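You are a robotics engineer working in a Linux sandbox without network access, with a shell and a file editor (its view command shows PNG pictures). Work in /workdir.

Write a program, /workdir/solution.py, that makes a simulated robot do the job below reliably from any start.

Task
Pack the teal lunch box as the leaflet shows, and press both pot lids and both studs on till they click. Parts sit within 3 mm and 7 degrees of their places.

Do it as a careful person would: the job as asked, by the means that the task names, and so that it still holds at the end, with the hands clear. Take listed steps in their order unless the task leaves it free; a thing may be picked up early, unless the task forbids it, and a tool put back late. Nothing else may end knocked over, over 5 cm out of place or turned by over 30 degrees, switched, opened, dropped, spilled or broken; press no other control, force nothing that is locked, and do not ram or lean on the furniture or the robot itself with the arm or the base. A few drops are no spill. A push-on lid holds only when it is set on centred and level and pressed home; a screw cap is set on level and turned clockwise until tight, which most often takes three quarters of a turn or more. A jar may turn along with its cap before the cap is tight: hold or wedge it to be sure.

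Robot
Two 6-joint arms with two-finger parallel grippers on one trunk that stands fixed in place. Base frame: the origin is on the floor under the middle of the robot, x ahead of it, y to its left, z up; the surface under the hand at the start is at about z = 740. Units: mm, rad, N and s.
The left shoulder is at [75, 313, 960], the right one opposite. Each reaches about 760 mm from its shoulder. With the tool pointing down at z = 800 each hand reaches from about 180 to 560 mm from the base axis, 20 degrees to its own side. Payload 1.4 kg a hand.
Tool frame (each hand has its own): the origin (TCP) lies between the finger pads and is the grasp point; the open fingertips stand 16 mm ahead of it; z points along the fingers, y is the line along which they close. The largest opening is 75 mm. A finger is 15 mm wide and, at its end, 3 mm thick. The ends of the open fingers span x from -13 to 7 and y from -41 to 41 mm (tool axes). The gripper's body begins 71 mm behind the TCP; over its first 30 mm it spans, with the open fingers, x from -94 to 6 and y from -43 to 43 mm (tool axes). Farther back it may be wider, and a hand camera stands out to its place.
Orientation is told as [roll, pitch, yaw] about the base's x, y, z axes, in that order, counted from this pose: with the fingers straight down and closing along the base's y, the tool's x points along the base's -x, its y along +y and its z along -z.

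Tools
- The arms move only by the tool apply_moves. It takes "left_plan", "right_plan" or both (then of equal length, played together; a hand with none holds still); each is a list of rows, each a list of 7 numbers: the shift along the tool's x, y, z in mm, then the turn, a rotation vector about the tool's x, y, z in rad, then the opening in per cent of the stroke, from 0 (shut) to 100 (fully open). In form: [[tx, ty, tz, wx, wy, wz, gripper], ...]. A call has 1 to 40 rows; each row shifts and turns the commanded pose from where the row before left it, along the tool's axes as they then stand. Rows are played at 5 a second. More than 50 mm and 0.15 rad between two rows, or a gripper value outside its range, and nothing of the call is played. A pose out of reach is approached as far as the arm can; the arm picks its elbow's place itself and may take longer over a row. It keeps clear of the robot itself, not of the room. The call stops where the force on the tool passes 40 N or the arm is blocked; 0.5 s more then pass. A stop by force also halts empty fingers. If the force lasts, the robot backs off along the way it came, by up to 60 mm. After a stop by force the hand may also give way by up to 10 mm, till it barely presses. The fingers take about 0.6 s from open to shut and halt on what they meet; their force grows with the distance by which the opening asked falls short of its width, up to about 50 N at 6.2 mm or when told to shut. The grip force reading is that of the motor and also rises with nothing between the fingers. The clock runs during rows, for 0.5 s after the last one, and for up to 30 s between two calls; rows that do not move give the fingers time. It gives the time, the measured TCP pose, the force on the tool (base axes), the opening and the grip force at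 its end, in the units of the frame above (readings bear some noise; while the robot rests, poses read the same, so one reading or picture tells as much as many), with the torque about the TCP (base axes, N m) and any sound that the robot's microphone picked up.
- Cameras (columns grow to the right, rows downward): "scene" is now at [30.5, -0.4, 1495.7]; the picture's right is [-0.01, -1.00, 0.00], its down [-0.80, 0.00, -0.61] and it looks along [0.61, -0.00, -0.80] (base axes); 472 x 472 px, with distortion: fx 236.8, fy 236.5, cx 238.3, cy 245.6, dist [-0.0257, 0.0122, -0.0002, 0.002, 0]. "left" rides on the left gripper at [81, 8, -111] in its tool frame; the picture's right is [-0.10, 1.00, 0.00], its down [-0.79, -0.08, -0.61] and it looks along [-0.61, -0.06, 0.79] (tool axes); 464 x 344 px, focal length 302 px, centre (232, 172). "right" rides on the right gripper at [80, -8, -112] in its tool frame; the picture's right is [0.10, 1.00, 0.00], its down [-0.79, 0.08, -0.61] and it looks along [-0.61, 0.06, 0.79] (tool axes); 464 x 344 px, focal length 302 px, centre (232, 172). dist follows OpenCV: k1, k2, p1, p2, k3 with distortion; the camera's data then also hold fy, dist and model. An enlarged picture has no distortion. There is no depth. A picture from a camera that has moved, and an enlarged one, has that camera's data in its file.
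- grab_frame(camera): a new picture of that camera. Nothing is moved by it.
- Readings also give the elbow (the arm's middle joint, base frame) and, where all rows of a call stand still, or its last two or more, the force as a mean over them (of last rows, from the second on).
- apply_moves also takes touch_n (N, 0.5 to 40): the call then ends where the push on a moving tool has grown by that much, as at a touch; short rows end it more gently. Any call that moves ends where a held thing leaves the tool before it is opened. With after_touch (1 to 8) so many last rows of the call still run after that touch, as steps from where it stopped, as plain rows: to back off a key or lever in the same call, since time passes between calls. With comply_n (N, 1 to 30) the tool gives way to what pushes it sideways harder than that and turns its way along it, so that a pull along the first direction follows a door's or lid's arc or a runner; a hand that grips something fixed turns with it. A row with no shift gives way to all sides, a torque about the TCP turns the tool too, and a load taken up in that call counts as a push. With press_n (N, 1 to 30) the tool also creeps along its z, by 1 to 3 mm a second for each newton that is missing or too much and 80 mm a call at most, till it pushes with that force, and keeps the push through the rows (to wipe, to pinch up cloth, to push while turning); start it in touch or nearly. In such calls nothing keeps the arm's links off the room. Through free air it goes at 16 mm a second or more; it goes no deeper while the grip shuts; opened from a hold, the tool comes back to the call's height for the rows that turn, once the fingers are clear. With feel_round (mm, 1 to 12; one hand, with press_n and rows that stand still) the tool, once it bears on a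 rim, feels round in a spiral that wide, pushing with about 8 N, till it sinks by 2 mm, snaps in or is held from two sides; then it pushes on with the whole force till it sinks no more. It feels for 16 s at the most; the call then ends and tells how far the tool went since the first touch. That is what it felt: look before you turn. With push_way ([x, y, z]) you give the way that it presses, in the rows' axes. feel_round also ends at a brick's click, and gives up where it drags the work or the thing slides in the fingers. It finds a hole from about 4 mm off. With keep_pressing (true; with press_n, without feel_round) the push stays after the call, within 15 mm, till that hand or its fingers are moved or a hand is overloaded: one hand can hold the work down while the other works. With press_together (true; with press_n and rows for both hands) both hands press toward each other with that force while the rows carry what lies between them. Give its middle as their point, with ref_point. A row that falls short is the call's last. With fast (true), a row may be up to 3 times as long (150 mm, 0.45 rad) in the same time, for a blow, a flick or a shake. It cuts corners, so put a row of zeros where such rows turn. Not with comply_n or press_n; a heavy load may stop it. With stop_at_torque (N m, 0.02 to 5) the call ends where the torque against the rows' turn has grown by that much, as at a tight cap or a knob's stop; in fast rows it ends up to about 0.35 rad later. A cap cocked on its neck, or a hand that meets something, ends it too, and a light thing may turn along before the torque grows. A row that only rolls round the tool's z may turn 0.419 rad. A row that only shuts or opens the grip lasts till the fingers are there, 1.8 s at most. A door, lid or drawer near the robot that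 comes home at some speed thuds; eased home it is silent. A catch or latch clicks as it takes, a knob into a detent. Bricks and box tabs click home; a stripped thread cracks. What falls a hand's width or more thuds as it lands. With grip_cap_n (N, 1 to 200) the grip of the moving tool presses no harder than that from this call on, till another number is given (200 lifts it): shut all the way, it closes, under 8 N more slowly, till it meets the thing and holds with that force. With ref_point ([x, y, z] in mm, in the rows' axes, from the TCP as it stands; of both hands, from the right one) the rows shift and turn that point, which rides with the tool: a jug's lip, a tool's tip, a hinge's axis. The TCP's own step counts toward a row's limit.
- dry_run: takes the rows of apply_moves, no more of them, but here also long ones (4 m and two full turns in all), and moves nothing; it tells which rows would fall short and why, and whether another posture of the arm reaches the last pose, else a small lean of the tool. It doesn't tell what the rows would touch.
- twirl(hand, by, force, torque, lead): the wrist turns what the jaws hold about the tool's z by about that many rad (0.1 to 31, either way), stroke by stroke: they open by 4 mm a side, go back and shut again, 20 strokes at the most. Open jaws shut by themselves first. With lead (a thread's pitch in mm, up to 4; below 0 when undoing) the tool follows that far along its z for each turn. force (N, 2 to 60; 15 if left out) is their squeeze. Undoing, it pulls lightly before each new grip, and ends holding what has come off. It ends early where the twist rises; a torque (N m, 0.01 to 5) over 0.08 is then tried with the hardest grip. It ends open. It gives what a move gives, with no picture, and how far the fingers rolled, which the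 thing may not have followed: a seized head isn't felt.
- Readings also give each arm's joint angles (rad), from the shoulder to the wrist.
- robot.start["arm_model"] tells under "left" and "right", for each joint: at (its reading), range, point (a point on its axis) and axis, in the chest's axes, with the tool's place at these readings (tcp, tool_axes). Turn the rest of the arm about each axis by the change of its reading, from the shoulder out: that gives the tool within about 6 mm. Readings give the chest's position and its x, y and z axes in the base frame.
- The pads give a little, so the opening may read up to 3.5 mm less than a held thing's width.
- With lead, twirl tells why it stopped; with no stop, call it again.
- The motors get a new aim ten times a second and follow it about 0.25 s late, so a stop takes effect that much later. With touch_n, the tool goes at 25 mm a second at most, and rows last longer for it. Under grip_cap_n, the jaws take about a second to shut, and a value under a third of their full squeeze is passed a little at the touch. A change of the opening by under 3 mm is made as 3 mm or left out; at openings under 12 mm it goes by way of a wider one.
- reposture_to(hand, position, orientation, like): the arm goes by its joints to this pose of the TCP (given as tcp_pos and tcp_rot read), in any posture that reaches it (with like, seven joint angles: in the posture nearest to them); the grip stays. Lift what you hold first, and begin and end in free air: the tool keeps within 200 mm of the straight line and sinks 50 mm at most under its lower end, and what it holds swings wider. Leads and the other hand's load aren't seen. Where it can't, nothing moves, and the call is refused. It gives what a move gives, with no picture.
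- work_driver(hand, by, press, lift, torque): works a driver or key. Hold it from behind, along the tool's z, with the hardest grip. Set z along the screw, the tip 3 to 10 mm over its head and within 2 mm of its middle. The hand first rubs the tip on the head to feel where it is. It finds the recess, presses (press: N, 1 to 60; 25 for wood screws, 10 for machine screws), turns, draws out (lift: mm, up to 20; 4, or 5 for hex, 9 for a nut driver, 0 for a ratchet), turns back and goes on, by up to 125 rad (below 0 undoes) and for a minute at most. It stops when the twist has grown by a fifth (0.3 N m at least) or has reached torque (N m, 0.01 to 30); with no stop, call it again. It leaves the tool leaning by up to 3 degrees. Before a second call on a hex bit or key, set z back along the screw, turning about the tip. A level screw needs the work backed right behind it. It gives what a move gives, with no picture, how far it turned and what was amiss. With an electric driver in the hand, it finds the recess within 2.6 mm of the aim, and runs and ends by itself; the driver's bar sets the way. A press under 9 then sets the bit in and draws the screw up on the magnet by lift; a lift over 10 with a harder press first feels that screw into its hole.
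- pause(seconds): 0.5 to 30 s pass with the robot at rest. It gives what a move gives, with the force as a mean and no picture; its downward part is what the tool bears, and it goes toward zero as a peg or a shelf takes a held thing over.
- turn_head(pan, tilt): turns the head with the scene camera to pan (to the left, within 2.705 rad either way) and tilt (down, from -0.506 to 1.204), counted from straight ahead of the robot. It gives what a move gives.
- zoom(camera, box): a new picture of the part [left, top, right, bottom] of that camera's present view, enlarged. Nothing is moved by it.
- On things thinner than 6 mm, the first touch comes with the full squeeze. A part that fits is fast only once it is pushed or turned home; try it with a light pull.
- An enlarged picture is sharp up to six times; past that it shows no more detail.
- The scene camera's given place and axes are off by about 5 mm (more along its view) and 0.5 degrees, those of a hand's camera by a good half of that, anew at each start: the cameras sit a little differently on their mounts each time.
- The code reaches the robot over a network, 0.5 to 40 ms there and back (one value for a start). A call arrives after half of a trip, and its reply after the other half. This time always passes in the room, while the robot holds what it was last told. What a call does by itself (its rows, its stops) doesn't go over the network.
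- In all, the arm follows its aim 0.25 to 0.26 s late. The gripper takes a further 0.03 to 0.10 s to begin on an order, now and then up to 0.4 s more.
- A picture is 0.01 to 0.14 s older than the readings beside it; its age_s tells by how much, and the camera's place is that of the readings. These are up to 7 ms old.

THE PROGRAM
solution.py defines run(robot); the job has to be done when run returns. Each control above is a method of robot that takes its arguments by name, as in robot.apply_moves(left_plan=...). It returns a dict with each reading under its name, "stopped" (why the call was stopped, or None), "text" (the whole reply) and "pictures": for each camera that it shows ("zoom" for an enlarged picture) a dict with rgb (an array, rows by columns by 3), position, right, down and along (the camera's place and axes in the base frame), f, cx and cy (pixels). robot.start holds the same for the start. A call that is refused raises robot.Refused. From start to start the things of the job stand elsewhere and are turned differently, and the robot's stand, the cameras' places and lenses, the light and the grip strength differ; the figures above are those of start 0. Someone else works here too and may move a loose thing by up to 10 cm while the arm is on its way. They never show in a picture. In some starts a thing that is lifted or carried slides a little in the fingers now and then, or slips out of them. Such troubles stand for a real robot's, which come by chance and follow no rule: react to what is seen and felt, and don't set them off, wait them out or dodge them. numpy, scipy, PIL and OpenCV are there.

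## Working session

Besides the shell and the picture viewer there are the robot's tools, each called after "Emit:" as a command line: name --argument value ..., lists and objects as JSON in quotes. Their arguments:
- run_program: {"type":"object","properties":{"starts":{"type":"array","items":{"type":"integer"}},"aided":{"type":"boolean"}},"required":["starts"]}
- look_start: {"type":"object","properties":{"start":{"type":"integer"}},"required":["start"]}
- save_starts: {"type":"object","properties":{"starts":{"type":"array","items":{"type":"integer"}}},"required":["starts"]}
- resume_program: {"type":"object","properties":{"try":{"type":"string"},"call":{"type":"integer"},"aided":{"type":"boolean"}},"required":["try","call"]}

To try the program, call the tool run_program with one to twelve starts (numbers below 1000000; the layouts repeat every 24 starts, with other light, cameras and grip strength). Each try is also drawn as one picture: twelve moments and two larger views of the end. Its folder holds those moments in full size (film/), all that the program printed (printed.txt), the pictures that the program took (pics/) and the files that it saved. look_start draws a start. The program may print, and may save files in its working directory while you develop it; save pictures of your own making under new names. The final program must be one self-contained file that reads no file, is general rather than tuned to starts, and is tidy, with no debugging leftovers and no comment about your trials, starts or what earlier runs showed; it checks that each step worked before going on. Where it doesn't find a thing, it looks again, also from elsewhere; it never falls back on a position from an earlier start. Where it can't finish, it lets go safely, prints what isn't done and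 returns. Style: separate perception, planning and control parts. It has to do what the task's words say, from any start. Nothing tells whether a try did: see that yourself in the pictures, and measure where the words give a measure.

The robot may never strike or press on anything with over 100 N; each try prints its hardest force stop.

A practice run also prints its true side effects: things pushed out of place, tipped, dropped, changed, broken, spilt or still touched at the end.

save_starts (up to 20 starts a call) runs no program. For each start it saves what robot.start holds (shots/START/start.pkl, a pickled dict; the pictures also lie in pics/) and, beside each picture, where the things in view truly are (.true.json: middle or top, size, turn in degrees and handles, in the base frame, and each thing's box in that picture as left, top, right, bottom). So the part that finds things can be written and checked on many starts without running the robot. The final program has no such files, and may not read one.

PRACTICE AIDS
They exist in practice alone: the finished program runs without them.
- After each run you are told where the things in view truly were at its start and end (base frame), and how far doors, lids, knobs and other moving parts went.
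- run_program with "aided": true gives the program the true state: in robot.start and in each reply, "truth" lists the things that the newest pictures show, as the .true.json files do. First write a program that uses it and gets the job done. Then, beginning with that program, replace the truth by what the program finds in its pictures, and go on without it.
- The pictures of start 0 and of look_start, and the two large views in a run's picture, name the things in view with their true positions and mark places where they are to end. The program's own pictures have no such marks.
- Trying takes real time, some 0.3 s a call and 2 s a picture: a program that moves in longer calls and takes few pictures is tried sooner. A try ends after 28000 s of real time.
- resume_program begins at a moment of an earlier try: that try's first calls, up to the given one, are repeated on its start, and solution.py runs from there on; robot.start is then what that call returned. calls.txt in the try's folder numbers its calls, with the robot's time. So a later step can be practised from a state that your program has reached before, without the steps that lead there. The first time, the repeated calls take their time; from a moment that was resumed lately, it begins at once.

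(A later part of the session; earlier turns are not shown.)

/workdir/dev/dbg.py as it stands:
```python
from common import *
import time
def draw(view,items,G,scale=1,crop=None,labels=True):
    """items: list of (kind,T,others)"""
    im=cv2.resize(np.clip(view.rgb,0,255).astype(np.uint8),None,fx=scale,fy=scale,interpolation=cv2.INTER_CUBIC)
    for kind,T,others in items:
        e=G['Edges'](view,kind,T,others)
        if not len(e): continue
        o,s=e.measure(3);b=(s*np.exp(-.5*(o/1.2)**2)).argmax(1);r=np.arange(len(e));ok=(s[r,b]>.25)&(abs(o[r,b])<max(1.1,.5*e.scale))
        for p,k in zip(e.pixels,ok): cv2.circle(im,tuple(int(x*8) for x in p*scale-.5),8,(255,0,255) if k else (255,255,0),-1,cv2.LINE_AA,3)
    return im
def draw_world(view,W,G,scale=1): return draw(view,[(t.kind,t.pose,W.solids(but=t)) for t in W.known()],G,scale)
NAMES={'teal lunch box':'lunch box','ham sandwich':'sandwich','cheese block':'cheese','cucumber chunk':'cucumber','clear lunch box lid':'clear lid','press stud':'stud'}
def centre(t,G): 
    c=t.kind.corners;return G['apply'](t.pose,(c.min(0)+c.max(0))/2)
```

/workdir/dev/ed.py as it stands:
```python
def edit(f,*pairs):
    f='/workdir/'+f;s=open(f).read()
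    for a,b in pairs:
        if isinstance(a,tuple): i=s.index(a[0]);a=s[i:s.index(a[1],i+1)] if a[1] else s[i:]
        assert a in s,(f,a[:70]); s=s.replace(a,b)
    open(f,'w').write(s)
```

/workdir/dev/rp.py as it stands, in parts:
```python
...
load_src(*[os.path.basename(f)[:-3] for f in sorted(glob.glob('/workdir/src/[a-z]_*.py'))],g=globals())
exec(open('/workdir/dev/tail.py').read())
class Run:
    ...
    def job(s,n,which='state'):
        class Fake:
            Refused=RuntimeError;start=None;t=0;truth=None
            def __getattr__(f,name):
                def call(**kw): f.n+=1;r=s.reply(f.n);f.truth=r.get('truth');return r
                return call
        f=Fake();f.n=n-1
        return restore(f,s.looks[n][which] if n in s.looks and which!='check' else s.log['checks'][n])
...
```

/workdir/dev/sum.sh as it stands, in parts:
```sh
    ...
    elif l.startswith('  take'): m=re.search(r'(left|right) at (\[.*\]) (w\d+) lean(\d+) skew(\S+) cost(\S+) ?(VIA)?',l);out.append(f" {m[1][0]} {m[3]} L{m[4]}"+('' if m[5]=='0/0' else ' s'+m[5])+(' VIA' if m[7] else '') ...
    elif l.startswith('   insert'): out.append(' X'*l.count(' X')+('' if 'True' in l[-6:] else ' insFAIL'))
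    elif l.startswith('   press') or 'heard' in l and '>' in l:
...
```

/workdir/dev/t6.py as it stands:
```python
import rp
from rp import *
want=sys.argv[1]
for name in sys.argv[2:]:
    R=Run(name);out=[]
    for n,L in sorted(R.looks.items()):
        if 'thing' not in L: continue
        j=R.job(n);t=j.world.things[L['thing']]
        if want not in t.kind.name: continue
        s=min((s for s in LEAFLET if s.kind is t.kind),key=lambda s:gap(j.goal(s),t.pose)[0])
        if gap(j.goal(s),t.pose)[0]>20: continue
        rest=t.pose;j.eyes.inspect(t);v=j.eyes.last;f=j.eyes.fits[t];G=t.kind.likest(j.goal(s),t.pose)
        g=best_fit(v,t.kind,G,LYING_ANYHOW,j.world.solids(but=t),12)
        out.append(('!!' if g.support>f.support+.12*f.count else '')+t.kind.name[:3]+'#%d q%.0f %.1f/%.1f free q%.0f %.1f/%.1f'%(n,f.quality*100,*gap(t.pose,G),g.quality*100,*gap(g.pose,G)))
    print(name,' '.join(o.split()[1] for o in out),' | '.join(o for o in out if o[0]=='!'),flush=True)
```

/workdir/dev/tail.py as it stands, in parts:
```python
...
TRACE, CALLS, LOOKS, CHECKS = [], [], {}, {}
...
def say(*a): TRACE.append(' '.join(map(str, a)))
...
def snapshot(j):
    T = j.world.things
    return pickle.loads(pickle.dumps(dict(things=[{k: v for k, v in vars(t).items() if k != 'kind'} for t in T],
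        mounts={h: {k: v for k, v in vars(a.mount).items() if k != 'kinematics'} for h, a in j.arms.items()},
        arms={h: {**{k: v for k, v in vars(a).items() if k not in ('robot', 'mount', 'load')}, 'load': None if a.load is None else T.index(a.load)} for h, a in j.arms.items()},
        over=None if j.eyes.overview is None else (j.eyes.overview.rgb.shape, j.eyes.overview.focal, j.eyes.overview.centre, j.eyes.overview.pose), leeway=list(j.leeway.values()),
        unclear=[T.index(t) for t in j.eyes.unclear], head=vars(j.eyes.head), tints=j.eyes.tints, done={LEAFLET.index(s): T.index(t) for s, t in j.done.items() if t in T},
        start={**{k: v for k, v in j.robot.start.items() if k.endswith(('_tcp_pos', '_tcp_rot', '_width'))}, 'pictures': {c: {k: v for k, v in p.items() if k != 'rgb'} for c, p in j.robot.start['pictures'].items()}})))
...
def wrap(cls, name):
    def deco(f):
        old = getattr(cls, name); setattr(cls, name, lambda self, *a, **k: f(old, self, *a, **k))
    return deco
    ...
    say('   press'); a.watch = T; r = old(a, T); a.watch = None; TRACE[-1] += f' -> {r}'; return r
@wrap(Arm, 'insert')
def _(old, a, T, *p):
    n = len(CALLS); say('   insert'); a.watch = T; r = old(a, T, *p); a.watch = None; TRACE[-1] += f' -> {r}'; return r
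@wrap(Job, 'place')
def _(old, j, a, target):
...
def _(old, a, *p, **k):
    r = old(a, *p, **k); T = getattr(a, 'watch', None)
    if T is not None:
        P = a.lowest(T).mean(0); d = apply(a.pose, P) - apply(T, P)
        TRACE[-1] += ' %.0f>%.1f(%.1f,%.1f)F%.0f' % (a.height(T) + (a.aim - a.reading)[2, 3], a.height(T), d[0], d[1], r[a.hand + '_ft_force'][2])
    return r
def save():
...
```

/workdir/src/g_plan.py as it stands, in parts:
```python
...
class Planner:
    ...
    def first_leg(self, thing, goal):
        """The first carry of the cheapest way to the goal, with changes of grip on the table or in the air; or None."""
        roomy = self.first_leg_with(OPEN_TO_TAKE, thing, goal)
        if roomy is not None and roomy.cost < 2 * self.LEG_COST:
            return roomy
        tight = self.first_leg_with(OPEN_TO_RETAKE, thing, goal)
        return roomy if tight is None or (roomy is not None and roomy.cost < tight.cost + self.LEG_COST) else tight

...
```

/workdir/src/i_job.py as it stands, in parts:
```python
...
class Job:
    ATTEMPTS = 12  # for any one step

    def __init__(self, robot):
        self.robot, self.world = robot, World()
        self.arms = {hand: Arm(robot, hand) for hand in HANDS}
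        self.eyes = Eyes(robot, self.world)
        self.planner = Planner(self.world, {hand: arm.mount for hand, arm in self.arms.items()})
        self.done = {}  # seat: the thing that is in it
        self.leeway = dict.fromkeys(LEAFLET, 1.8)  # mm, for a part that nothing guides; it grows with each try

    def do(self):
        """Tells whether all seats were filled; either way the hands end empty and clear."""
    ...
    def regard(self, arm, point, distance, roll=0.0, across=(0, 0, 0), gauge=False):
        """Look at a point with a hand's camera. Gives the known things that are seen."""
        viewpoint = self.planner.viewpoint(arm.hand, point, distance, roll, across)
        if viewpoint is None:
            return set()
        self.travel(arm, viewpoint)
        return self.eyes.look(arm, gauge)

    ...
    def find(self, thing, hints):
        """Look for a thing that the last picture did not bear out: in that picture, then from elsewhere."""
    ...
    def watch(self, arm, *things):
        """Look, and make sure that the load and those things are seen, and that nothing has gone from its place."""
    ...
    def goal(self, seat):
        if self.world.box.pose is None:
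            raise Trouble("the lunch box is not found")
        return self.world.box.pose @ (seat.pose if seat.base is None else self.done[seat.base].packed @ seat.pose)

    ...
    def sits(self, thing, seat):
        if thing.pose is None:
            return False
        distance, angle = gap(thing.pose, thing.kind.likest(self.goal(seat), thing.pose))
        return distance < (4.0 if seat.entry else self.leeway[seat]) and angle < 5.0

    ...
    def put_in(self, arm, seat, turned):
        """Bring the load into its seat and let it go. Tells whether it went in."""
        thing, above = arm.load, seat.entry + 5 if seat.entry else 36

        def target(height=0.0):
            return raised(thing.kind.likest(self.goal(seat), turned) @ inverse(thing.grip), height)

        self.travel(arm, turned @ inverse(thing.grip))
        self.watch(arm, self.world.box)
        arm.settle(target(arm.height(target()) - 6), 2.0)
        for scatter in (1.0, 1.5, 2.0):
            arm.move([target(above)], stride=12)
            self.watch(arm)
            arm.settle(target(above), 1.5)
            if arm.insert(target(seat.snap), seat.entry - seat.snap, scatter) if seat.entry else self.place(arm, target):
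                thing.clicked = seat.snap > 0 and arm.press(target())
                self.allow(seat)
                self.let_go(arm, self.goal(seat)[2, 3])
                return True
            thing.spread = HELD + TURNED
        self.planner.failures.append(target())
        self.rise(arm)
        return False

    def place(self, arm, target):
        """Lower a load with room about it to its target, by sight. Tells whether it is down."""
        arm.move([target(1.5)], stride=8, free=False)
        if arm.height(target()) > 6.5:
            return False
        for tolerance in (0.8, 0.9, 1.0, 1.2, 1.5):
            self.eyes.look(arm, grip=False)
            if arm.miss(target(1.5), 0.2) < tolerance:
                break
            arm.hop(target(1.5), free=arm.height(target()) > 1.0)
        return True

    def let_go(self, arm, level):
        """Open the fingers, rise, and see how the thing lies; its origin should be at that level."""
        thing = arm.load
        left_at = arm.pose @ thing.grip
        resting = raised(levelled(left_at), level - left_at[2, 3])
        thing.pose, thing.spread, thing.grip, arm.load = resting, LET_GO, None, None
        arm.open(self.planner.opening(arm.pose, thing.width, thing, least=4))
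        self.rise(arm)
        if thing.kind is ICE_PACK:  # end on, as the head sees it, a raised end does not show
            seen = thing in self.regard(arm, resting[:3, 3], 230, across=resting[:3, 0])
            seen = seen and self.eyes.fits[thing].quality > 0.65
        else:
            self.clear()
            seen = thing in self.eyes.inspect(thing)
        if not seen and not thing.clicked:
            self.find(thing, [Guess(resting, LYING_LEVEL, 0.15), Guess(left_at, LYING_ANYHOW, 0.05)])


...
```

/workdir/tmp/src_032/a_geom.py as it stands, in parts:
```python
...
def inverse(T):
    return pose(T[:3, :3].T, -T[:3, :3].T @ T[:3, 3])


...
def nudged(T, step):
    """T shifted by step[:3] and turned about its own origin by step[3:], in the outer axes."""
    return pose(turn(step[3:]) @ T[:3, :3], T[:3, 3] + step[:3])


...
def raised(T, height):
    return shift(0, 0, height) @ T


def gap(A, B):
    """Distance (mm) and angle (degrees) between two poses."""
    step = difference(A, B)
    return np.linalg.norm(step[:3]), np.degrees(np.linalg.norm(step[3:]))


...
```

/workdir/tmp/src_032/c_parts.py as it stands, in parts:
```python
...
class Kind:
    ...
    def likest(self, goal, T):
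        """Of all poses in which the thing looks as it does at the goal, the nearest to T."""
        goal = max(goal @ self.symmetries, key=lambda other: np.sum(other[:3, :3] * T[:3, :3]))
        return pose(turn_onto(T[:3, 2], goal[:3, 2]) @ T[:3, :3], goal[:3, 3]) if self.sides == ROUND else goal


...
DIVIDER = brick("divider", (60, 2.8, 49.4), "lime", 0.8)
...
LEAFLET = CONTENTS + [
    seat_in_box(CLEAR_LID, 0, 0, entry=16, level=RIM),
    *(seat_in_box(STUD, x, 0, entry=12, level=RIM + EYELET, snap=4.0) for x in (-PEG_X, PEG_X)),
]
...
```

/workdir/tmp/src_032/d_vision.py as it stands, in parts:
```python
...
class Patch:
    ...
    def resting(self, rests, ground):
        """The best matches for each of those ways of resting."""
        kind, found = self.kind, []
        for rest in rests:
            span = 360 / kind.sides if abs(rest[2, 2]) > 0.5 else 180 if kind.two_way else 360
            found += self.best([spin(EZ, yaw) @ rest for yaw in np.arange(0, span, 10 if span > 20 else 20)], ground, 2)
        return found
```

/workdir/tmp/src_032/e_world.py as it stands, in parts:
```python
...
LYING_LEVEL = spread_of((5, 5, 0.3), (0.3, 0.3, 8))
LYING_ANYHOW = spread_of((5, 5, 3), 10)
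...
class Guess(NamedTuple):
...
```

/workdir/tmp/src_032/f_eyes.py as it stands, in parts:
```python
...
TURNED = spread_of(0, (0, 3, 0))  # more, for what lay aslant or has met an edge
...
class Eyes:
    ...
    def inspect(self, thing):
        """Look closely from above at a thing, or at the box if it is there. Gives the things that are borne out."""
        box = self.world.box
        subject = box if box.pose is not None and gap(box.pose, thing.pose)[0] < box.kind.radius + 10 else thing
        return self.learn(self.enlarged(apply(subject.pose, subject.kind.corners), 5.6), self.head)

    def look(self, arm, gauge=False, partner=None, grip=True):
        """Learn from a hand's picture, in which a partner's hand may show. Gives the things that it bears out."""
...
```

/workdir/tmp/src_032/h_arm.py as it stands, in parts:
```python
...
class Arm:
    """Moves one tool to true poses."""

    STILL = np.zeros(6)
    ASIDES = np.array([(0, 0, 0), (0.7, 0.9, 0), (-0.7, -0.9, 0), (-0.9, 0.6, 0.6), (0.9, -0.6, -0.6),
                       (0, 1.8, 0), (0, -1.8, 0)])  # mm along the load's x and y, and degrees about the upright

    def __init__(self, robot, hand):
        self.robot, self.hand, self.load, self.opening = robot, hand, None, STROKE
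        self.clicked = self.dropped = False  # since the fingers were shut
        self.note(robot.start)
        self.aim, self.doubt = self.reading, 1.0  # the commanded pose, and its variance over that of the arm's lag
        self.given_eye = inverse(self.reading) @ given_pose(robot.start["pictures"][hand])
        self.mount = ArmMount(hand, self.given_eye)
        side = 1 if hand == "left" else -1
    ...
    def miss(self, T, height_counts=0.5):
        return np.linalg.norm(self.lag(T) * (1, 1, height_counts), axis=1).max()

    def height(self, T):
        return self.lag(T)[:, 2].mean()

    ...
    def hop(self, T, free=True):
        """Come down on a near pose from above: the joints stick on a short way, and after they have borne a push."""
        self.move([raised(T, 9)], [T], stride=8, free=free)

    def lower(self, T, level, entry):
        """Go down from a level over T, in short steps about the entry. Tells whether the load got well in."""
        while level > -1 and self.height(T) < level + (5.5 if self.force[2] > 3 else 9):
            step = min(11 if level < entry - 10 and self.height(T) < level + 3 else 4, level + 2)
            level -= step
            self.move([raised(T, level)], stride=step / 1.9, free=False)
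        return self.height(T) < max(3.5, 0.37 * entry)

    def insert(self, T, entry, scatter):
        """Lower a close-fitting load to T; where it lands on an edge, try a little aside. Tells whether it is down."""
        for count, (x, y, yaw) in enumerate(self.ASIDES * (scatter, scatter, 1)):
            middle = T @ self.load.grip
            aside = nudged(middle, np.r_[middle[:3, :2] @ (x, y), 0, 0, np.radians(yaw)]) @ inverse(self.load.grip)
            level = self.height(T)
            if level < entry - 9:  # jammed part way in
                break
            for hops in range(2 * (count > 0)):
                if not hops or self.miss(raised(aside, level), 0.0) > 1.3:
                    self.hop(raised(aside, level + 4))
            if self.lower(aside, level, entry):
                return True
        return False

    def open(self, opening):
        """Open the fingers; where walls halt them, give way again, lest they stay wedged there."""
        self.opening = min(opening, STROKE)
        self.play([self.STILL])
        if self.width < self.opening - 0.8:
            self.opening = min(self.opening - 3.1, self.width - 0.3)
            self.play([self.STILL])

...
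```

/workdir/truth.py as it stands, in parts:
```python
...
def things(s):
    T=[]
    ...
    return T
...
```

```bash
cd /workdir/dev; export OMP_NUM_THREADS=1; sed -i "s/if want not in t.kind.name: continue/if want not in t.kind.name or t is j.world.box: continue/" t6.py; (python3 t6.py '' 032_start20 023_start6 023_start10 027_start12 027_start15 032_start19 032_start21 032_start22 > ../tmp/o1.txt 2>&1 &  python3 t6.py '' 029_start16 029_start17 029_start18 027_start13 027_start14 025_start25 025_start27 025_start32 > ../tmp/o2.txt 2>&1; wait); cat ../tmp/o1.txt ../tmp/o2.txt | cut -c1-400; python3 rp.py 023_start6 119 s=1
```

```text
032_start20 q87 q60 q84 q68 q54 q90 q59 q85 q87 q87 q93 q94 q83 q86 q84 !!div#116 q60 2.8/0.4 free q89 6.6/9.3
023_start6 q81 q83 q61 q89 q70 q57 q93 q89 q50 q80 q88 q81 q93 q94 q87 q82 q80 !!div#119 q61 0.3/0.1 free q91 8.3/23.8
023_start10 q81 q83 q81 q86 q74 q73 q62 q89 q46 q78 q88 q82 q93 q93 q84 q83 q85 
027_start12 q89 q78 q82 q83 q81 q68 q57 q91 q48 q71 q89 q84 q91 q93 q95 q86 q84 q84 
Traceback (most recent call last):
  File "/workdir/dev/t6.py", line 10, in <module>
    s=min((s for s in LEAFLET if s.kind is t.kind),key=lambda s:gap(j.goal(s),t.pose)[0])
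  File "/workdir/dev/t6.py", line 10, in <lambda>
    s=min((s for s in LEAFLET if s.kind is t.kind),key=lambda s:gap(j.goal(s),t.pose)[0])
                                                                    ~~~~~~^^^
  File "/workdir/src/i_job.py", line 160, in goal
    return self.world.box.pose @ (seat.pose if seat.base is None else self.done[seat.base].packed @ seat.pose)
                                                                      ~~~~~~~~~^^^^^^^^^^^
KeyError: Seat(kind=Kind(name='red pot', size=(52, 52, 42), colours='red jam', sides=24, two_way=False, topples=False, squeeze=15.0, outlines=[(array([[ 26. ,   0. ,  21. ],
       [ 25.8,   3.4,  21. ],
       [ 25.1,   6.7,  21. ],
       [ 24. ,   9.9,  21. ],
       [ 22.5,  13. ,  21. ],
       [ 20.6,  15.8,  21. ],
       [ 18.4,  18.4,  21. ],
       [ 15.8,  20.6,  21. ],
       [ 13. ,  22.5,  21. ],
       [  9.9,  24. ,  21. ],
       [  6.7,  25.1,  21. ],
       [  3.4,  25.8,  21. ],
       [  0. ,  26. ,  21. ],
       [ -3.4,  25.8,  21. ],
       [ -6.7,  25.1,  21. ],
       [ -9.9,  24. ,  21. ],
       [-13. ,  22.5,  21. ],
       [-15.8,  20.6,  21. ],
       [-18.4,  18.4,  21. ],
       [-20.6,  15.8,  21. ],
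       [-22.5,  13. ,  21. ],
       [-24. ,   9.9,  21. ],
       [-25.1,   6.7,  21. ],
       [-25.8,   3.4,  21. ],
       [-26. ,   0. ,  21. ],
       [-25.8,  -3.4,  21. ],
       [-25.1,  -6.7,  21. ],
       [-24. ,  -9.9,  21. ],
       [-22.5, -13. ,  21. ],
       [-20.6, -15.8,  21. ],
       [-18.4, -18.4,  21. ],
       [-15.8, -20.6,  21. ],
       [-13. , -22.5,  21. ],
       [ -9.9, -24. ,  21. ],
       [ -6.7, -25.1,  21. ],
       [ -3.4, -25.8,  21. ],
       [ -0. , -26. ,  21. ],
       [  3.4, -25.8,  21. ],
       [  6.7, -25.1,  21. ],
       [  9.9, -24. ,  21. ],
       [ 13. , -22.5,  21. ],
       [ 15.8, -20.6,  21. ],
       [ 18.4, -18.4,  21. ],
       [ 20.6, -15.8,  21. ],
       [ 22.5, -13. ,  21. ],
       [ 24. ,  -9.9,  21. ],
       [ 25.1,  -6.7,  21. ],
       [ 25.8,  -3.4,  21. ],
       [ 24.7,   0. , -20. ],
       [ 24.5,   3.2, -20. ],
       [ 23.9,   6.4, -20. ],
       [ 22.8,   9.5, -20. ],
       [ 21.4,  12.3, -20. ],
       [ 19.6,  15. , -20. ],
       [ 17.5,  17.5, -20. ],
       [ 15. ,  19.6, -20. ],
       [ 12.4,  21.4, -20. ],
       [  9.5,  22.8, -20. ],
       [  6.4,  23.9, -20. ],
       [  3.2,  24.5, -20. ],
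       [  0. ,  24.7, -20. ],
       [ -3.2,  24.5, -20. ],
       [ -6.4,  23.9, -20. ],
       [ -9.5,  22.8, -20. ],
       [-12.3,  21.4, -20. ],
       [-15. ,  19.6, -20. ],
       [-17.5,  17.5, -20. ],
       [-19.6,  15. , -20. ],
       [-21.4,  12.3, -20. ],
       [-22.8,   9.5, -20. ],
       [-23.9,   6.4, -20. ],
       [-24.5,   3.2, -20. ],
       [-24.7,   0. , -20. ],
       [-24.5,  -3.2, -20. ],
       [-23.9,  -6.4, -20. ],
       [-22.8,  -9.5, -20. ],
       [-21.4, -12.3, -20. ],
       [-19.6, -15. , -20. ],
       [-17.5, -17.5, -20. ],
       [-15. , -19.6, -20. ],
       [-12.4, -21.4, -20. ],
       [ -9.5, -22.8, -20. ],
       [ -6.4, -23.9, -20. ],
       [ -3.2, -24.5, -20. ],
       [ -0. , -24.7, -20. ],
       [  3.2, -24.5, -20. ],
       [  6.4, -23.9, -20. ],
       [  9.5, -22.8, -20. ],
       [ 12.4, -21.4, -20. ],
       [ 15. , -19.6, -20. ],
       [ 17.5, -17.5, -20. ],
       [ 19.6, -15. , -20. ],
       [ 21.4, -12.4, -20. ],
       [ 22.8,  -9.5, -20. ],
       [ 23.9,  -6.4, -20. ],
       [ 24.5,  -3.2, -20. ],
       [ 23.7,   0. , -21. ],
       [ 23.5,   3.1, -21. ],
       [ 22.9,   6.1, -21. ],
       [ 21.9,   9.1, -21. ],
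       [ 20.5,  11.8, -21. ],
       [ 18.8,  14.4, -21. ],
       [ 16.8,  16.8, -21. ],
       [ 14.4,  18.8, -21. ],
       [ 11.9,  20.5, -21. ],
       [  9.1,  21.9, -21. ],
       [  6.1,  22.9, -21. ],
       [  3.1,  23.5, -21. ],
       [  0. ,  23.7, -21. ],
       [ -3.1,  23.5, -21. ],
       [ -6.1,  22.9, -21. ],
       [ -9.1,  21.9, -21. ],
       [-11.8,  20.5, -21. ],
       [-14.4,  18.8, -21. ],
       [-16.8,  16.8, -21. ],
       [-18.8,  14.4, -21. ],
       [-20.5,  11.8, -21. ],
       [-21.9,   9.1, -21. ],
       [-22.9,   6.1, -21. ],
       [-23.5,   3.1, -21. ],
       [-23.7,   0. , -21. ],
       [-23.5,  -3.1, -21. ],
       [-22.9,  -6.1, -21. ],
       [-21.9,  -9.1, -21. ],
       [-20.5, -11.8, -21. ],
       [-18.8, -14.4, -21. ],
       [-16.8, -16.8, -21. ],
       [-14.4, -18.8, -21. ],
       [-11.9, -20.5, -21. ],
       [ -9.1, -21.9, -21. ],
       [ -6.1, -22.9, -21. ],
       [ -3.1, -23.5, -21. ],
       [ -0. , -23.7, -21. ],
       [  3.1, -23.5, -21. ],
       [  6.1, -22.9, -21. ],
       [  9.1, -21.9, -21. ],
       [ 11.9, -20.5, -21. ],
       [ 14.4, -18.8, -21. ],
       [ 16.8, -16.8, -21. ],
       [ 18.8, -14.4, -21. ],
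       [ 20.5, -11.9, -21. ],
       [ 21.9,  -9.1, -21. ],
       [ 22.9,  -6.1, -21. ],
       [ 23.5,  -3.1, -21. ]]), 'red', 'outer'), (array([[ 24.3,   0. ,  21.1],
       [ 24.1,   3.2,  21.1],
       [ 23.5,   6.3,  21.1],
       [ 22.5,   9.3,  21.1],
       [ 21. ,  12.1,  21.1],
       [ 19.3,  14.8,  21.1],
       [ 17.2,  17.2,  21.1],
       [ 14.8,  19.3,  21.1],
       [ 12.2,  21. ,  21.1],
       [  9.3,  22.5,  21.1],
       [  6.3,  23.5,  21.1],
       [  3.2,  24.1,  21.1],
       [  0. ,  24.3,  21.1],
       [ -3.2,  24.1,  21.1],
       [ -6.3,  23.5,  21.1],
       [ -9.3,  22.5,  21.1],
       [-12.1,  21. ,  21.1],
       [-14.8,  19.3,  21.1],
       [-17.2,  17.2,  21.1],
       [-19.3,  14.8,  21.1],
       [-21. ,  12.1,  21.1],
       [-22.5,   9.3,  21.1],
       [-23.5,   6.3,  21.1],
       [-24.1,   3.2,  21.1],
       [-24.3,   0. ,  21.1],
       [-24.1,  -3.2,  21.1],
       [-23.5,  -6.3,  21.1],
       [-22.5,  -9.3,  21.1],
       [-21. , -12.1,  21.1],
       [-19.3, -14.8,  21.1],
       [-17.2, -17.2,  21.1],
       [-14.8, -19.3,  21.1],
       [-12.2, -21. ,  21.1],
       [ -9.3, -22.5,  21.1],
       [ -6.3, -23.5,  21.1],
       [ -3.2, -24.1,  21.1],
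       [ -0. , -24.3,  21.1],
       [  3.2, -24.1,  21.1],
       [  6.3, -23.5,  21.1],
       [  9.3, -22.5,  21.1],
       [ 12.2, -21. ,  21.1],
       [ 14.8, -19.3,  21.1],
       [ 17.2, -17.2,  21.1],
       [ 19.3, -14.8,  21.1],
       [ 21. , -12.2,  21.1],
       [ 22.5,  -9.3,  21.1],
       [ 23.5,  -6.3,  21.1],
       [ 24.1,  -3.2,  21.1]]), 'red jam', 'crease')], solids=[(<rp.Solid object at 0x7f1da2185c70>, 'red')], seats=[], mark=array([[[ 15.3,   0. ,  21. ],
        [ 15.2,   2. ,  21. ],
        [ 14.8,   4. ,  21. ],
        ...,
        [ 14.1,  -5.9,  21. ],
        [ 14.8,  -4. ,  21. ],
        [ 15.2,  -2. ,  21. ]],

       [[ 19.3,   0. ,  21. ],
        [ 19.1,   2.5,  21. ],
        [ 18.6,   5. ,  21. ],
        ...,
        [ 17.8,  -7.4,  21. ],
        [ 18.6,  -5. ,  21. ],
        [ 19.1,  -2.5,  21. ]],

       [[ 19.8,   0. ,  21. ],
        [ 19.6,   2.6,  21. ],
        [ 19.1,   5.1,  21. ],
        ...,
        [ 18.3,  -7.6,  21. ],
        [ 19.1,  -5.1,  21. ],
        [ 19.6,  -2.6,  21. ]],

       ...,

       [[ 25.8,   0. ,  21. ],
        [ 25.6,   3.4,  21. ],
        [ 24.9,   6.7,  21. ],
        ...,
        [ 23.8,  -9.9,  21. ],
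        [ 24.9,  -6.7,  21. ],
        [ 25.6,  -3.4,  21. ]],

       [[ 26.3,   0. ,  21. ],
        [ 26.1,   3.4,  21. ],
        [ 25.4,   6.8,  21. ],
        ...,
        [ 24.3, -10.1,  21. ],
        [ 25.4,  -6.8,  21. ],
        [ 26.1,  -3.4,  21. ]],

       [[ 26.8,   0. ,  21. ],
        [ 26.6,   3.5,  21. ],
        [ 25.9,   6.9,  21. ],
        ...,
        [ 24.8, -10.3,  21. ],
        [ 25.9,  -6.9,  21. ],
        [ 26.6,  -3.5,  21. ]]], shape=(17, 48, 3))), pose=array([[  1. ,   0. ,   0. ,  74.7],
       [  0. ,   1. ,   0. , -35. ],
       [  0. ,   0. ,   1. ,  25. ],
       [  0. ,   0. ,   0. ,   1. ]]), entry=11.6, snap=0.0, base=None)
029_start16 q88 q83 q85 q51 q55 q76 q46 q77 q87 q81 q91 q93 q82 q81 q78 
029_start17 q83 q82 q81 q74 q67 q84 q53 q64 q69 q88 q83 q92 q95 q82 q83 q79 !!fla#432 q64 2.3/0.1 free q83 1.8/2.4 | !!fla#465 q69 1.4/1.3 free q80 1.6/2.9
029_start18 q79 q82 q81 q79 q66 q43 q81 q85 q81 q85 q91 q84 q79 q79 
027_start13 q87 q83 q83 q68 q53 q88 q53 q83 q92 q84 q92 q94 q85 q82 q84 
027_start14 q85 q77 q81 q70 q52 q91 q54 q78 q91 q87 q94 q93 q75 q89 q84 q81 !!san#229 q52 1.3/0.7 free q74 1.7/5.1
025_start25 q84 q80 q91 q71 q62 q91 q47 q75 q73 q83 q81 q94 q93 q73 q70 !!cuc#398 q47 0.4/0.0 free q60 3.8/6.9 | !!fla#460 q73 2.2/1.1 free q82 2.0/3.7
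025_start27 q80 q85 q83 q93 q63 q48 q46 
025_start32 q84 q83 q82 q74 q62 q60 q0 q47 q76 q81 q88 q85 q93 
```

View /workdir/tmp/a.png

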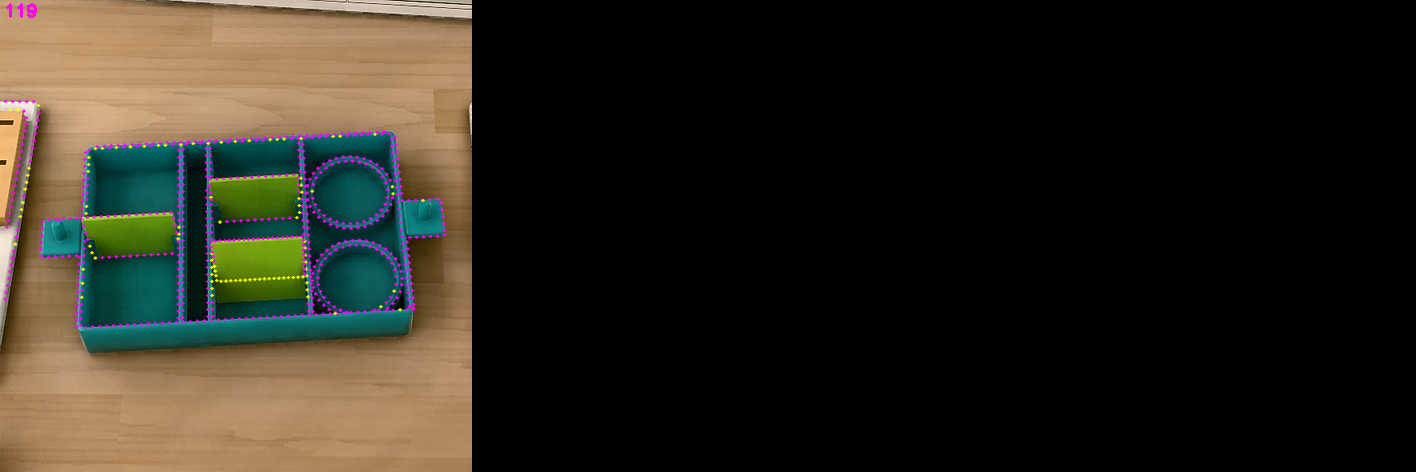

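```bash
cd /workdir; export OMP_NUM_THREADS=1; python3 - <<'E'
exec(open('dev/ed.py').read())
edit('src/h_arm.py',
(("    def insert(self, T, entry, scatter):","    def open(self, opening):"),""),
("""    ASIDES = np.array([(0, 0, 0), (0.7, 0.9, 0), (-0.7, -0.9, 0), (-0.9, 0.6, 0.6), (0.9, -0.6, -0.6),
                       (0, 1.8, 0), (0, -1.8, 0)])  # mm along the load's x and y, and degrees about the upright
""",""))
edit('src/i_job.py',
("""    ATTEMPTS = 12  # for any one step
""","""    ATTEMPTS = 12  # for any one step
    ASIDES = np.array([(0, 0, 0), (0.7, 0.9, 0), (-0.7, -0.9, 0), (-0.9, 0.6, 0.6), (0.9, -0.6, -0.6),
                       (0, 1.8, 0), (0, -1.8, 0)])  # mm along a load's x and y, and degrees about the upright
"""),
("if arm.insert(target(seat.snap), seat.entry - seat.snap, scatter) if seat.entry else self.place(arm, target):",
 "if self.insert(arm, target, seat, scatter) if seat.entry else self.place(arm, target):"),
("""    def place(self, arm, target):""",'''    def insert(self, arm, target, seat, scatter):
        """Lower a close-fitting load till it bears; where it lands on an edge, look and try a little aside."""
        thing, entry = arm.load, seat.entry - seat.snap

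        def aside(x, y, yaw):
            middle = target(seat.snap) @ thing.grip
            return nudged(middle, np.r_[middle[:3, :2] @ (x, y), 0, 0, np.radians(yaw)]) @ inverse(thing.grip)

        for count, offset in enumerate(self.ASIDES * (scatter, scatter, 1)):
            level = arm.height(target(seat.snap))
            if level < entry - 9:  # jammed part way in
                break
            if count:
                arm.hop(raised(aside(*offset), level + 4))
                thing.spread = thing.spread + TURNED
                self.watch(arm)
                if arm.miss(raised(aside(*offset), level), 0.0) > 1.1:
                    arm.hop(raised(aside(*offset), level + 4))
            if arm.lower(aside(*offset), level, entry):
                return True
        return False

    def place(self, arm, target):'''),
("""            seen = thing in self.regard(arm, resting[:3, 3], 230, across=resting[:3, 0])
            seen = seen and self.eyes.fits[thing].quality > 0.65
""","""            seen = thing in self.regard(arm, resting[:3, 3], 230, across=resting[:3, 0])
"""),
("""        if not seen and not thing.clicked:
""","""        if not (thing.clicked or seen and (thing.kind.soft or self.eyes.fits[thing].quality > 0.68)):
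"""),
("(4.0 if seat.entry","(3.0 if seat.entry"))
edit('dev/tail.py',("""@wrap(Arm, 'insert')
def _(old, a, T, *p):
    n = len(CALLS); say('   insert'); a.watch = T; r = old(a, T, *p); a.watch = None; TRACE[-1] += f' -> {r}'; return r""",
"""@wrap(Job, 'insert')
def _(old, j, a, target, seat, *p):
    say('   insert'); a.watch = lambda: target(seat.snap)
    try: r = old(j, a, target, seat, *p)
    finally: a.watch = None
    TRACE[-1] += f' -> {r}'; return r"""),
("""    if T is not None:
        P =""","""    if T is not None:
        T = T() if callable(T) else T
        if TRACE[-1].startswith('  look'): say('   insert')
        P ="""),
("if k not in ('robot', 'mount', 'load')","if k not in ('robot', 'mount', 'load', 'watch')"))
E
sed -i "s/+('' if 'True' in l\[-6:\] else ' insFAIL')/+(' insFAIL' if 'False' in l[-6:] else '')/" dev/sum.sh
cd dev; cat > t7.py <<'E'
from rp import *
for name,n in (('032_start20',116),('023_start6',119),('032_start21',126),('032_start19',91)):
    R=Run(name);j=R.job(n);t=j.world.things[R.looks[n]['thing']];rest=t.pose
    s=min((s for s in LEAFLET if s.kind is t.kind),key=lambda s:gap(j.goal(s),t.pose)[0])
    j.eyes.inspect(t);j.find(t,[Guess(rest, LYING_LEVEL, 0.15), Guess(rest, LYING_ANYHOW, 0.05)])
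    print(name,gap(t.pose,t.kind.likest(j.goal(s),t.pose)),end=' ')
    leg=j.planner.first_leg(t,j.goal(s));print(leg and (leg.hand,leg.width,leg.cost,leg.direct,leg.skew))
E
python3 t7.py 2>&1 | tail -5 | cut -c1-300; sed -n '/^class Search/,$p' ../src/e_world.py
```

```text
032_start20 (np.float64(6.017801310322998), np.float64(9.198099326609917)) ('left', np.float64(60.0), np.float64(1.2860544570069234), np.True_, 0)
023_start6 (np.float64(7.412932538721417), np.float64(23.770690603457084)) ('left', np.float64(60.0), np.float64(1.30961336553138), np.True_, 0)
032_start21 (np.float64(0.9423510545825987), np.float64(0.6373297380164118)) ('left', np.float64(60.0), np.float64(1.0266202835629932), np.True_, 0)
032_start19 (np.float64(0.38537422269075877), np.float64(0.3490990156583889)) ('left', np.float64(60.0), np.float64(1.1350817917816682), np.True_, 0)
class Search:
    """Looks all over one picture for lost things."""

    TUMBLES = [pose(R) for R in Rotation.random(200, random_state=0).as_matrix()]

    def __init__(self, world, view, doubt=np.zeros((6, 6)), hints=()):
        self.world, self.view, self.doubt, self.hints = world, view, doubt, list(hints)
        size = view.rgb.shape[1::-1]
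        spots = view.at_level(np.mgrid[3:size[0]:6, 3:size[1]:6].T, TABLE + 15)
        hidden = (first_met(view, view.screens, spots.reshape(-1, 3))[1] < 1).reshape(spots.shape[:2])
        self.region, self.hidden = (cv2.resize(np.float32(mask), size) > 0.5
                                    for mask in (world.on_table(spots, 40), hidden))
        self.rgb = cv2.GaussianBlur(view.rgb, (0, 0), 0.7)

    def find(self, things):
        """Give places to those of the things that are lost and show; the clearest are settled first."""
        plain = {}
        for needed, tries in ((0.8, 0), (0.58, 4), (0.5, 4)):
            offers, further = {}, {}
            while lost := {thing.kind: thing for thing in reversed(things) if thing.pose is None}:
                for kind, thing in lost.items():
                    if kind not in plain:
                        plain[kind] = self.hints + self.world.free_seats(kind) + self.plain_guesses(thing)
                    if kind not in further:
                        thorough = needed < (0.55 if thing.spot is None else 0.8)
                        further[kind] = self.further_guesses(thing) if thorough else []
                    if kind not in offers:
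                        offers[kind] = self.seek(thing, plain[kind] + further[kind], tries)
                thing = lost[max(offers, key=lambda kind: offers[kind][0])]
                if offers[thing.kind][0] < needed:
                    break
                _, thing.pose, thing.spread = offers[thing.kind]
                if thing.kind.topples or thing.spot is not None:
                    thing.pose = right_way_round(self.view, thing.kind, thing.pose, self.world.solids(but=thing))
                offers = {kind: offer for kind, offer in offers.items()
                          if gap(offer[1], thing.pose)[0] > kind.radius + thing.kind.radius}

    def matches(self, thing, colours):
        """The best matches of a resting thing with the blobs of those colours, as (score, pose, patch)."""
        world, hidden, fixed = self.world, self.hidden, thing in self.world.fixtures
        for other in world.things:
            T = other.pose if other.packed is None else None if world.box.pose is None else world.box.pose @ other.packed
            if T is not None and other.grip is None and (fixed or other not in world.fixtures):
                hidden = hidden | (silhouette(self.view, other.kind, T, hidden.shape) > 0)
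        evidence = np.float32(np.where(hidden, 0.4, self.region * likeness(self.rgb, colours)))
        patches = [Patch(self.view, thing.kind, evidence, *blob) for blob in blobs_of(self.view, thing.kind, evidence)]
        ground = (lambda _: TABLE) if fixed else world.ground
        found = [(score, T, patch) for patch in patches
                 for score, T in patch.resting(thing.rests, ground) if world.on_table(T[:3, 3])]
        return sorted(found, key=lambda match: -match[0])[:4 + 6 * len(world.loose(thing.kind))]

    def plain_guesses(self, thing):
        """Guesses for the thing lying level, or with one side on the edge of a board."""
        found, world = [], self.world
        boards = Terrain(apply(board.pose, LID_BOARD.corners) for board in world.boards if board.pose is not None)
        for _, T, _ in self.matches(thing, thing.kind.colours):
            credit = thing.kind.odds(T)
            low, high = (world.ground(T[:3, 3], way * thing.kind.radius) for way in (-1, 1))
            if thing in world.fixtures or low == high:
                found.append(Guess(T, LYING_LEVEL, credit))
                continue
            ray = T[:3, 3] - self.view.eye
            below, midway, above = (shift(*ray * (thing.kind.standing(T, level) - T)[2, 3] / ray[2]) @ T
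                                    for level in (low, (low + high) / 2, high))
            leaning = boards.leaning(thing.kind, midway)
            found += [Guess(above, LYING_LEVEL, credit)] if world.ground(above[:3, 3], 4) == high else []
            found += [Guess(below, LYING_LEVEL, credit)] if world.ground(below[:3, 3]) == low else []
            found += [Guess(leaning, LEANING, credit - 0.03)] if slant(leaning) > 2 else []
        return found

    def further_guesses(self, thing):
        """Guesses by the colour of the thing's main piece alone, and for it lying anyhow on other things."""
        matches = self.matches(thing, thing.kind.outlines[0][1])
        found = [Guess(T, LYING_LEVEL, thing.kind.odds(T)) for _, T, _ in matches]
        if thing.kind.topples or thing.handled:
            matches = sorted(matches + self.matches(thing, thing.kind.colours), key=lambda match: -match[0])
            patches, terrain = list(dict.fromkeys(patch for *_, patch in matches))[:4], self.world.terrain()
            tumbled = [match for patch in patches for match in patch.best(self.TUMBLES, self.world.ground, 3)]
            for _, T, *_ in matches[:5] + sorted(tumbled, key=lambda match: -match[0])[:6]:
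                found += [Guess(perch, PERCHED, min(thing.kind.odds(T), -0.1) - 0.04)
                          for perch in terrain.perches(thing.kind, T, self.view.eye)[:3]]
        return found

    def seek(self, thing, guesses, tries):
        """The best that comes of the guesses, as its score, pose and spread."""
        world, kind, best = self.world, thing.kind, (0.0, np.eye(4), None)
        others, terrain = world.solids(), None if thing in world.fixtures else world.terrain()
        doubt = self.doubt + spread_of((1.5 * tries, 1.5 * tries, 0), 0)

        def fitted(T, spread):
            """The fit from a guess, and its spread. A thing's apparent size tells little of its distance."""
            fit = best_fit(self.view, kind, T, spread + doubt, others, tries)
            if fit.quality > 0.3:
                spread_after = np.linalg.inv(np.linalg.inv(spread) + 0.05 * fit.information)
                if spread is PERCHED or spread is LYING_ANYHOW:
                    ray = np.r_[0.012 * (fit.pose[:3, 3] - self.view.eye), 0, 0, 0]
                    step = difference(terrain.perches(kind, fit.pose, self.view.eye)[0], fit.pose)
                    fit.pose = nudged(fit.pose, step * (ray @ ray) / (ray @ ray + 9 + 0.1 * step @ step))
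                    spread_after += np.outer(ray, ray)
                return fit, spread_after
            return fit, spread

        for guess, spread, credit, holder in guesses:
            if world.overlaps(kind, guess, [holder, *world.boards]):
                continue
            fit, after = fitted(guess, spread)
            score = fit.quality + credit * (fit.quality > 0.45)
            if terrain and spread is LYING_LEVEL and (0.15 if tries else 0.45) < fit.quality < 0.7:
                askew, askew_after = fitted(guess, LYING_ANYHOW)
                if askew.quality - 0.2 > max(fit.quality, score):
                    fit, after, spread = askew, askew_after, LYING_ANYHOW
                    score = fit.quality + min(credit, 0) - 0.04 - 0.005 * slant(fit.pose)
            but = [holder, *world.boards * (spread is not LYING_LEVEL)]
            if score > max(best[0], 0.3) and not world.overlaps(kind, fit.pose, but):
                best = score, fit.pose, after
            if best[0] > 0.92 and terrain:
                break
        return best


def table_tint(rgb):
    """The colour of the table in a picture that shows much of it, or None."""
    pixels = np.float32(rgb[::4, ::4])
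    hue, saturation, value = cv2.split(cv2.cvtColor(pixels / 255, cv2.COLOR_RGB2HSV))
    wooden = (hue > 15) & (hue < 46) & (saturation > 0.27) & (saturation < 0.68) & (value > 0.3)
    return np.median(pixels[wooden], axis=0) if wooden.mean() > 0.08 else None


def given_pose(picture):
    R = Rotation.from_matrix(np.array([picture["right"], picture["down"], picture["along"]]).T).as_matrix()
    return pose(R, picture["position"])


def stitch(tiles):
    """One picture from enlarged parts of a camera's view."""
    focal = tiles[0]["f"]
    low = np.min([-np.array([t["cx"], t["cy"]]) / t["f"] for t in tiles], axis=0) * focal
    high = np.max([(t["rgb"].shape[1::-1] - np.array([t["cx"], t["cy"]])) / t["f"] for t in tiles], axis=0) * focal
    size = tuple(np.int32(high - low))
    total = np.zeros((size[1], size[0], 4), np.float32)
    for tile in tiles:
        scale, (rows, columns) = focal / tile["f"], tile["rgb"].shape[:2]
        weight = np.outer(*(np.minimum(np.arange(n), np.arange(n)[::-1]).clip(0.01, 30) for n in (rows, columns)))
        layer = np.float32(np.dstack([tile["rgb"], np.ones((rows, columns))]) * weight[..., None])
        M = np.c_[np.eye(2) * scale, (0.5 - np.array([tile["cx"], tile["cy"]])) * scale - low - 0.5]
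        total += cv2.warpAffine(layer, M, size)
    return {**tiles[0], "rgb": total[..., :3] / (total[..., 3:] + 1e-9), "cx": -low[0], "cy": -low[1]}
```

```bash
cd /workdir; export OMP_NUM_THREADS=1; python3 - <<'E'
exec(open('dev/ed.py').read())
edit('src/i_job.py',
("""            if arm.lower(aside(*offset), level, entry):
                return True
        return False
""","""            if arm.lower(aside(*offset), level, entry):
                return thing.kind is not DIVIDER or self.in_groove(arm, target)
        return False

    def in_groove(self, arm, target):
        \"\"\"Tells whether a held divider is in its groove, as it also goes down beside that.\"\"\"
        arm.load.spread = arm.load.spread + TURNED
        self.eyes.look(arm)
        return arm.miss(target(), 0.0) < 4.0
"""))
edit('dev/tail.py',("@wrap(Job, 'place')","""@wrap(Job, 'in_groove')
def _(old, j, a, target):
    r = old(j, a, target); TRACE[-1] += f' GROOVE {a.miss(target(), 0):.1f}'; return r
@wrap(Job, 'place')"""))
E
python3 build.py only=0,1,2
```

```text
2735 lines
```

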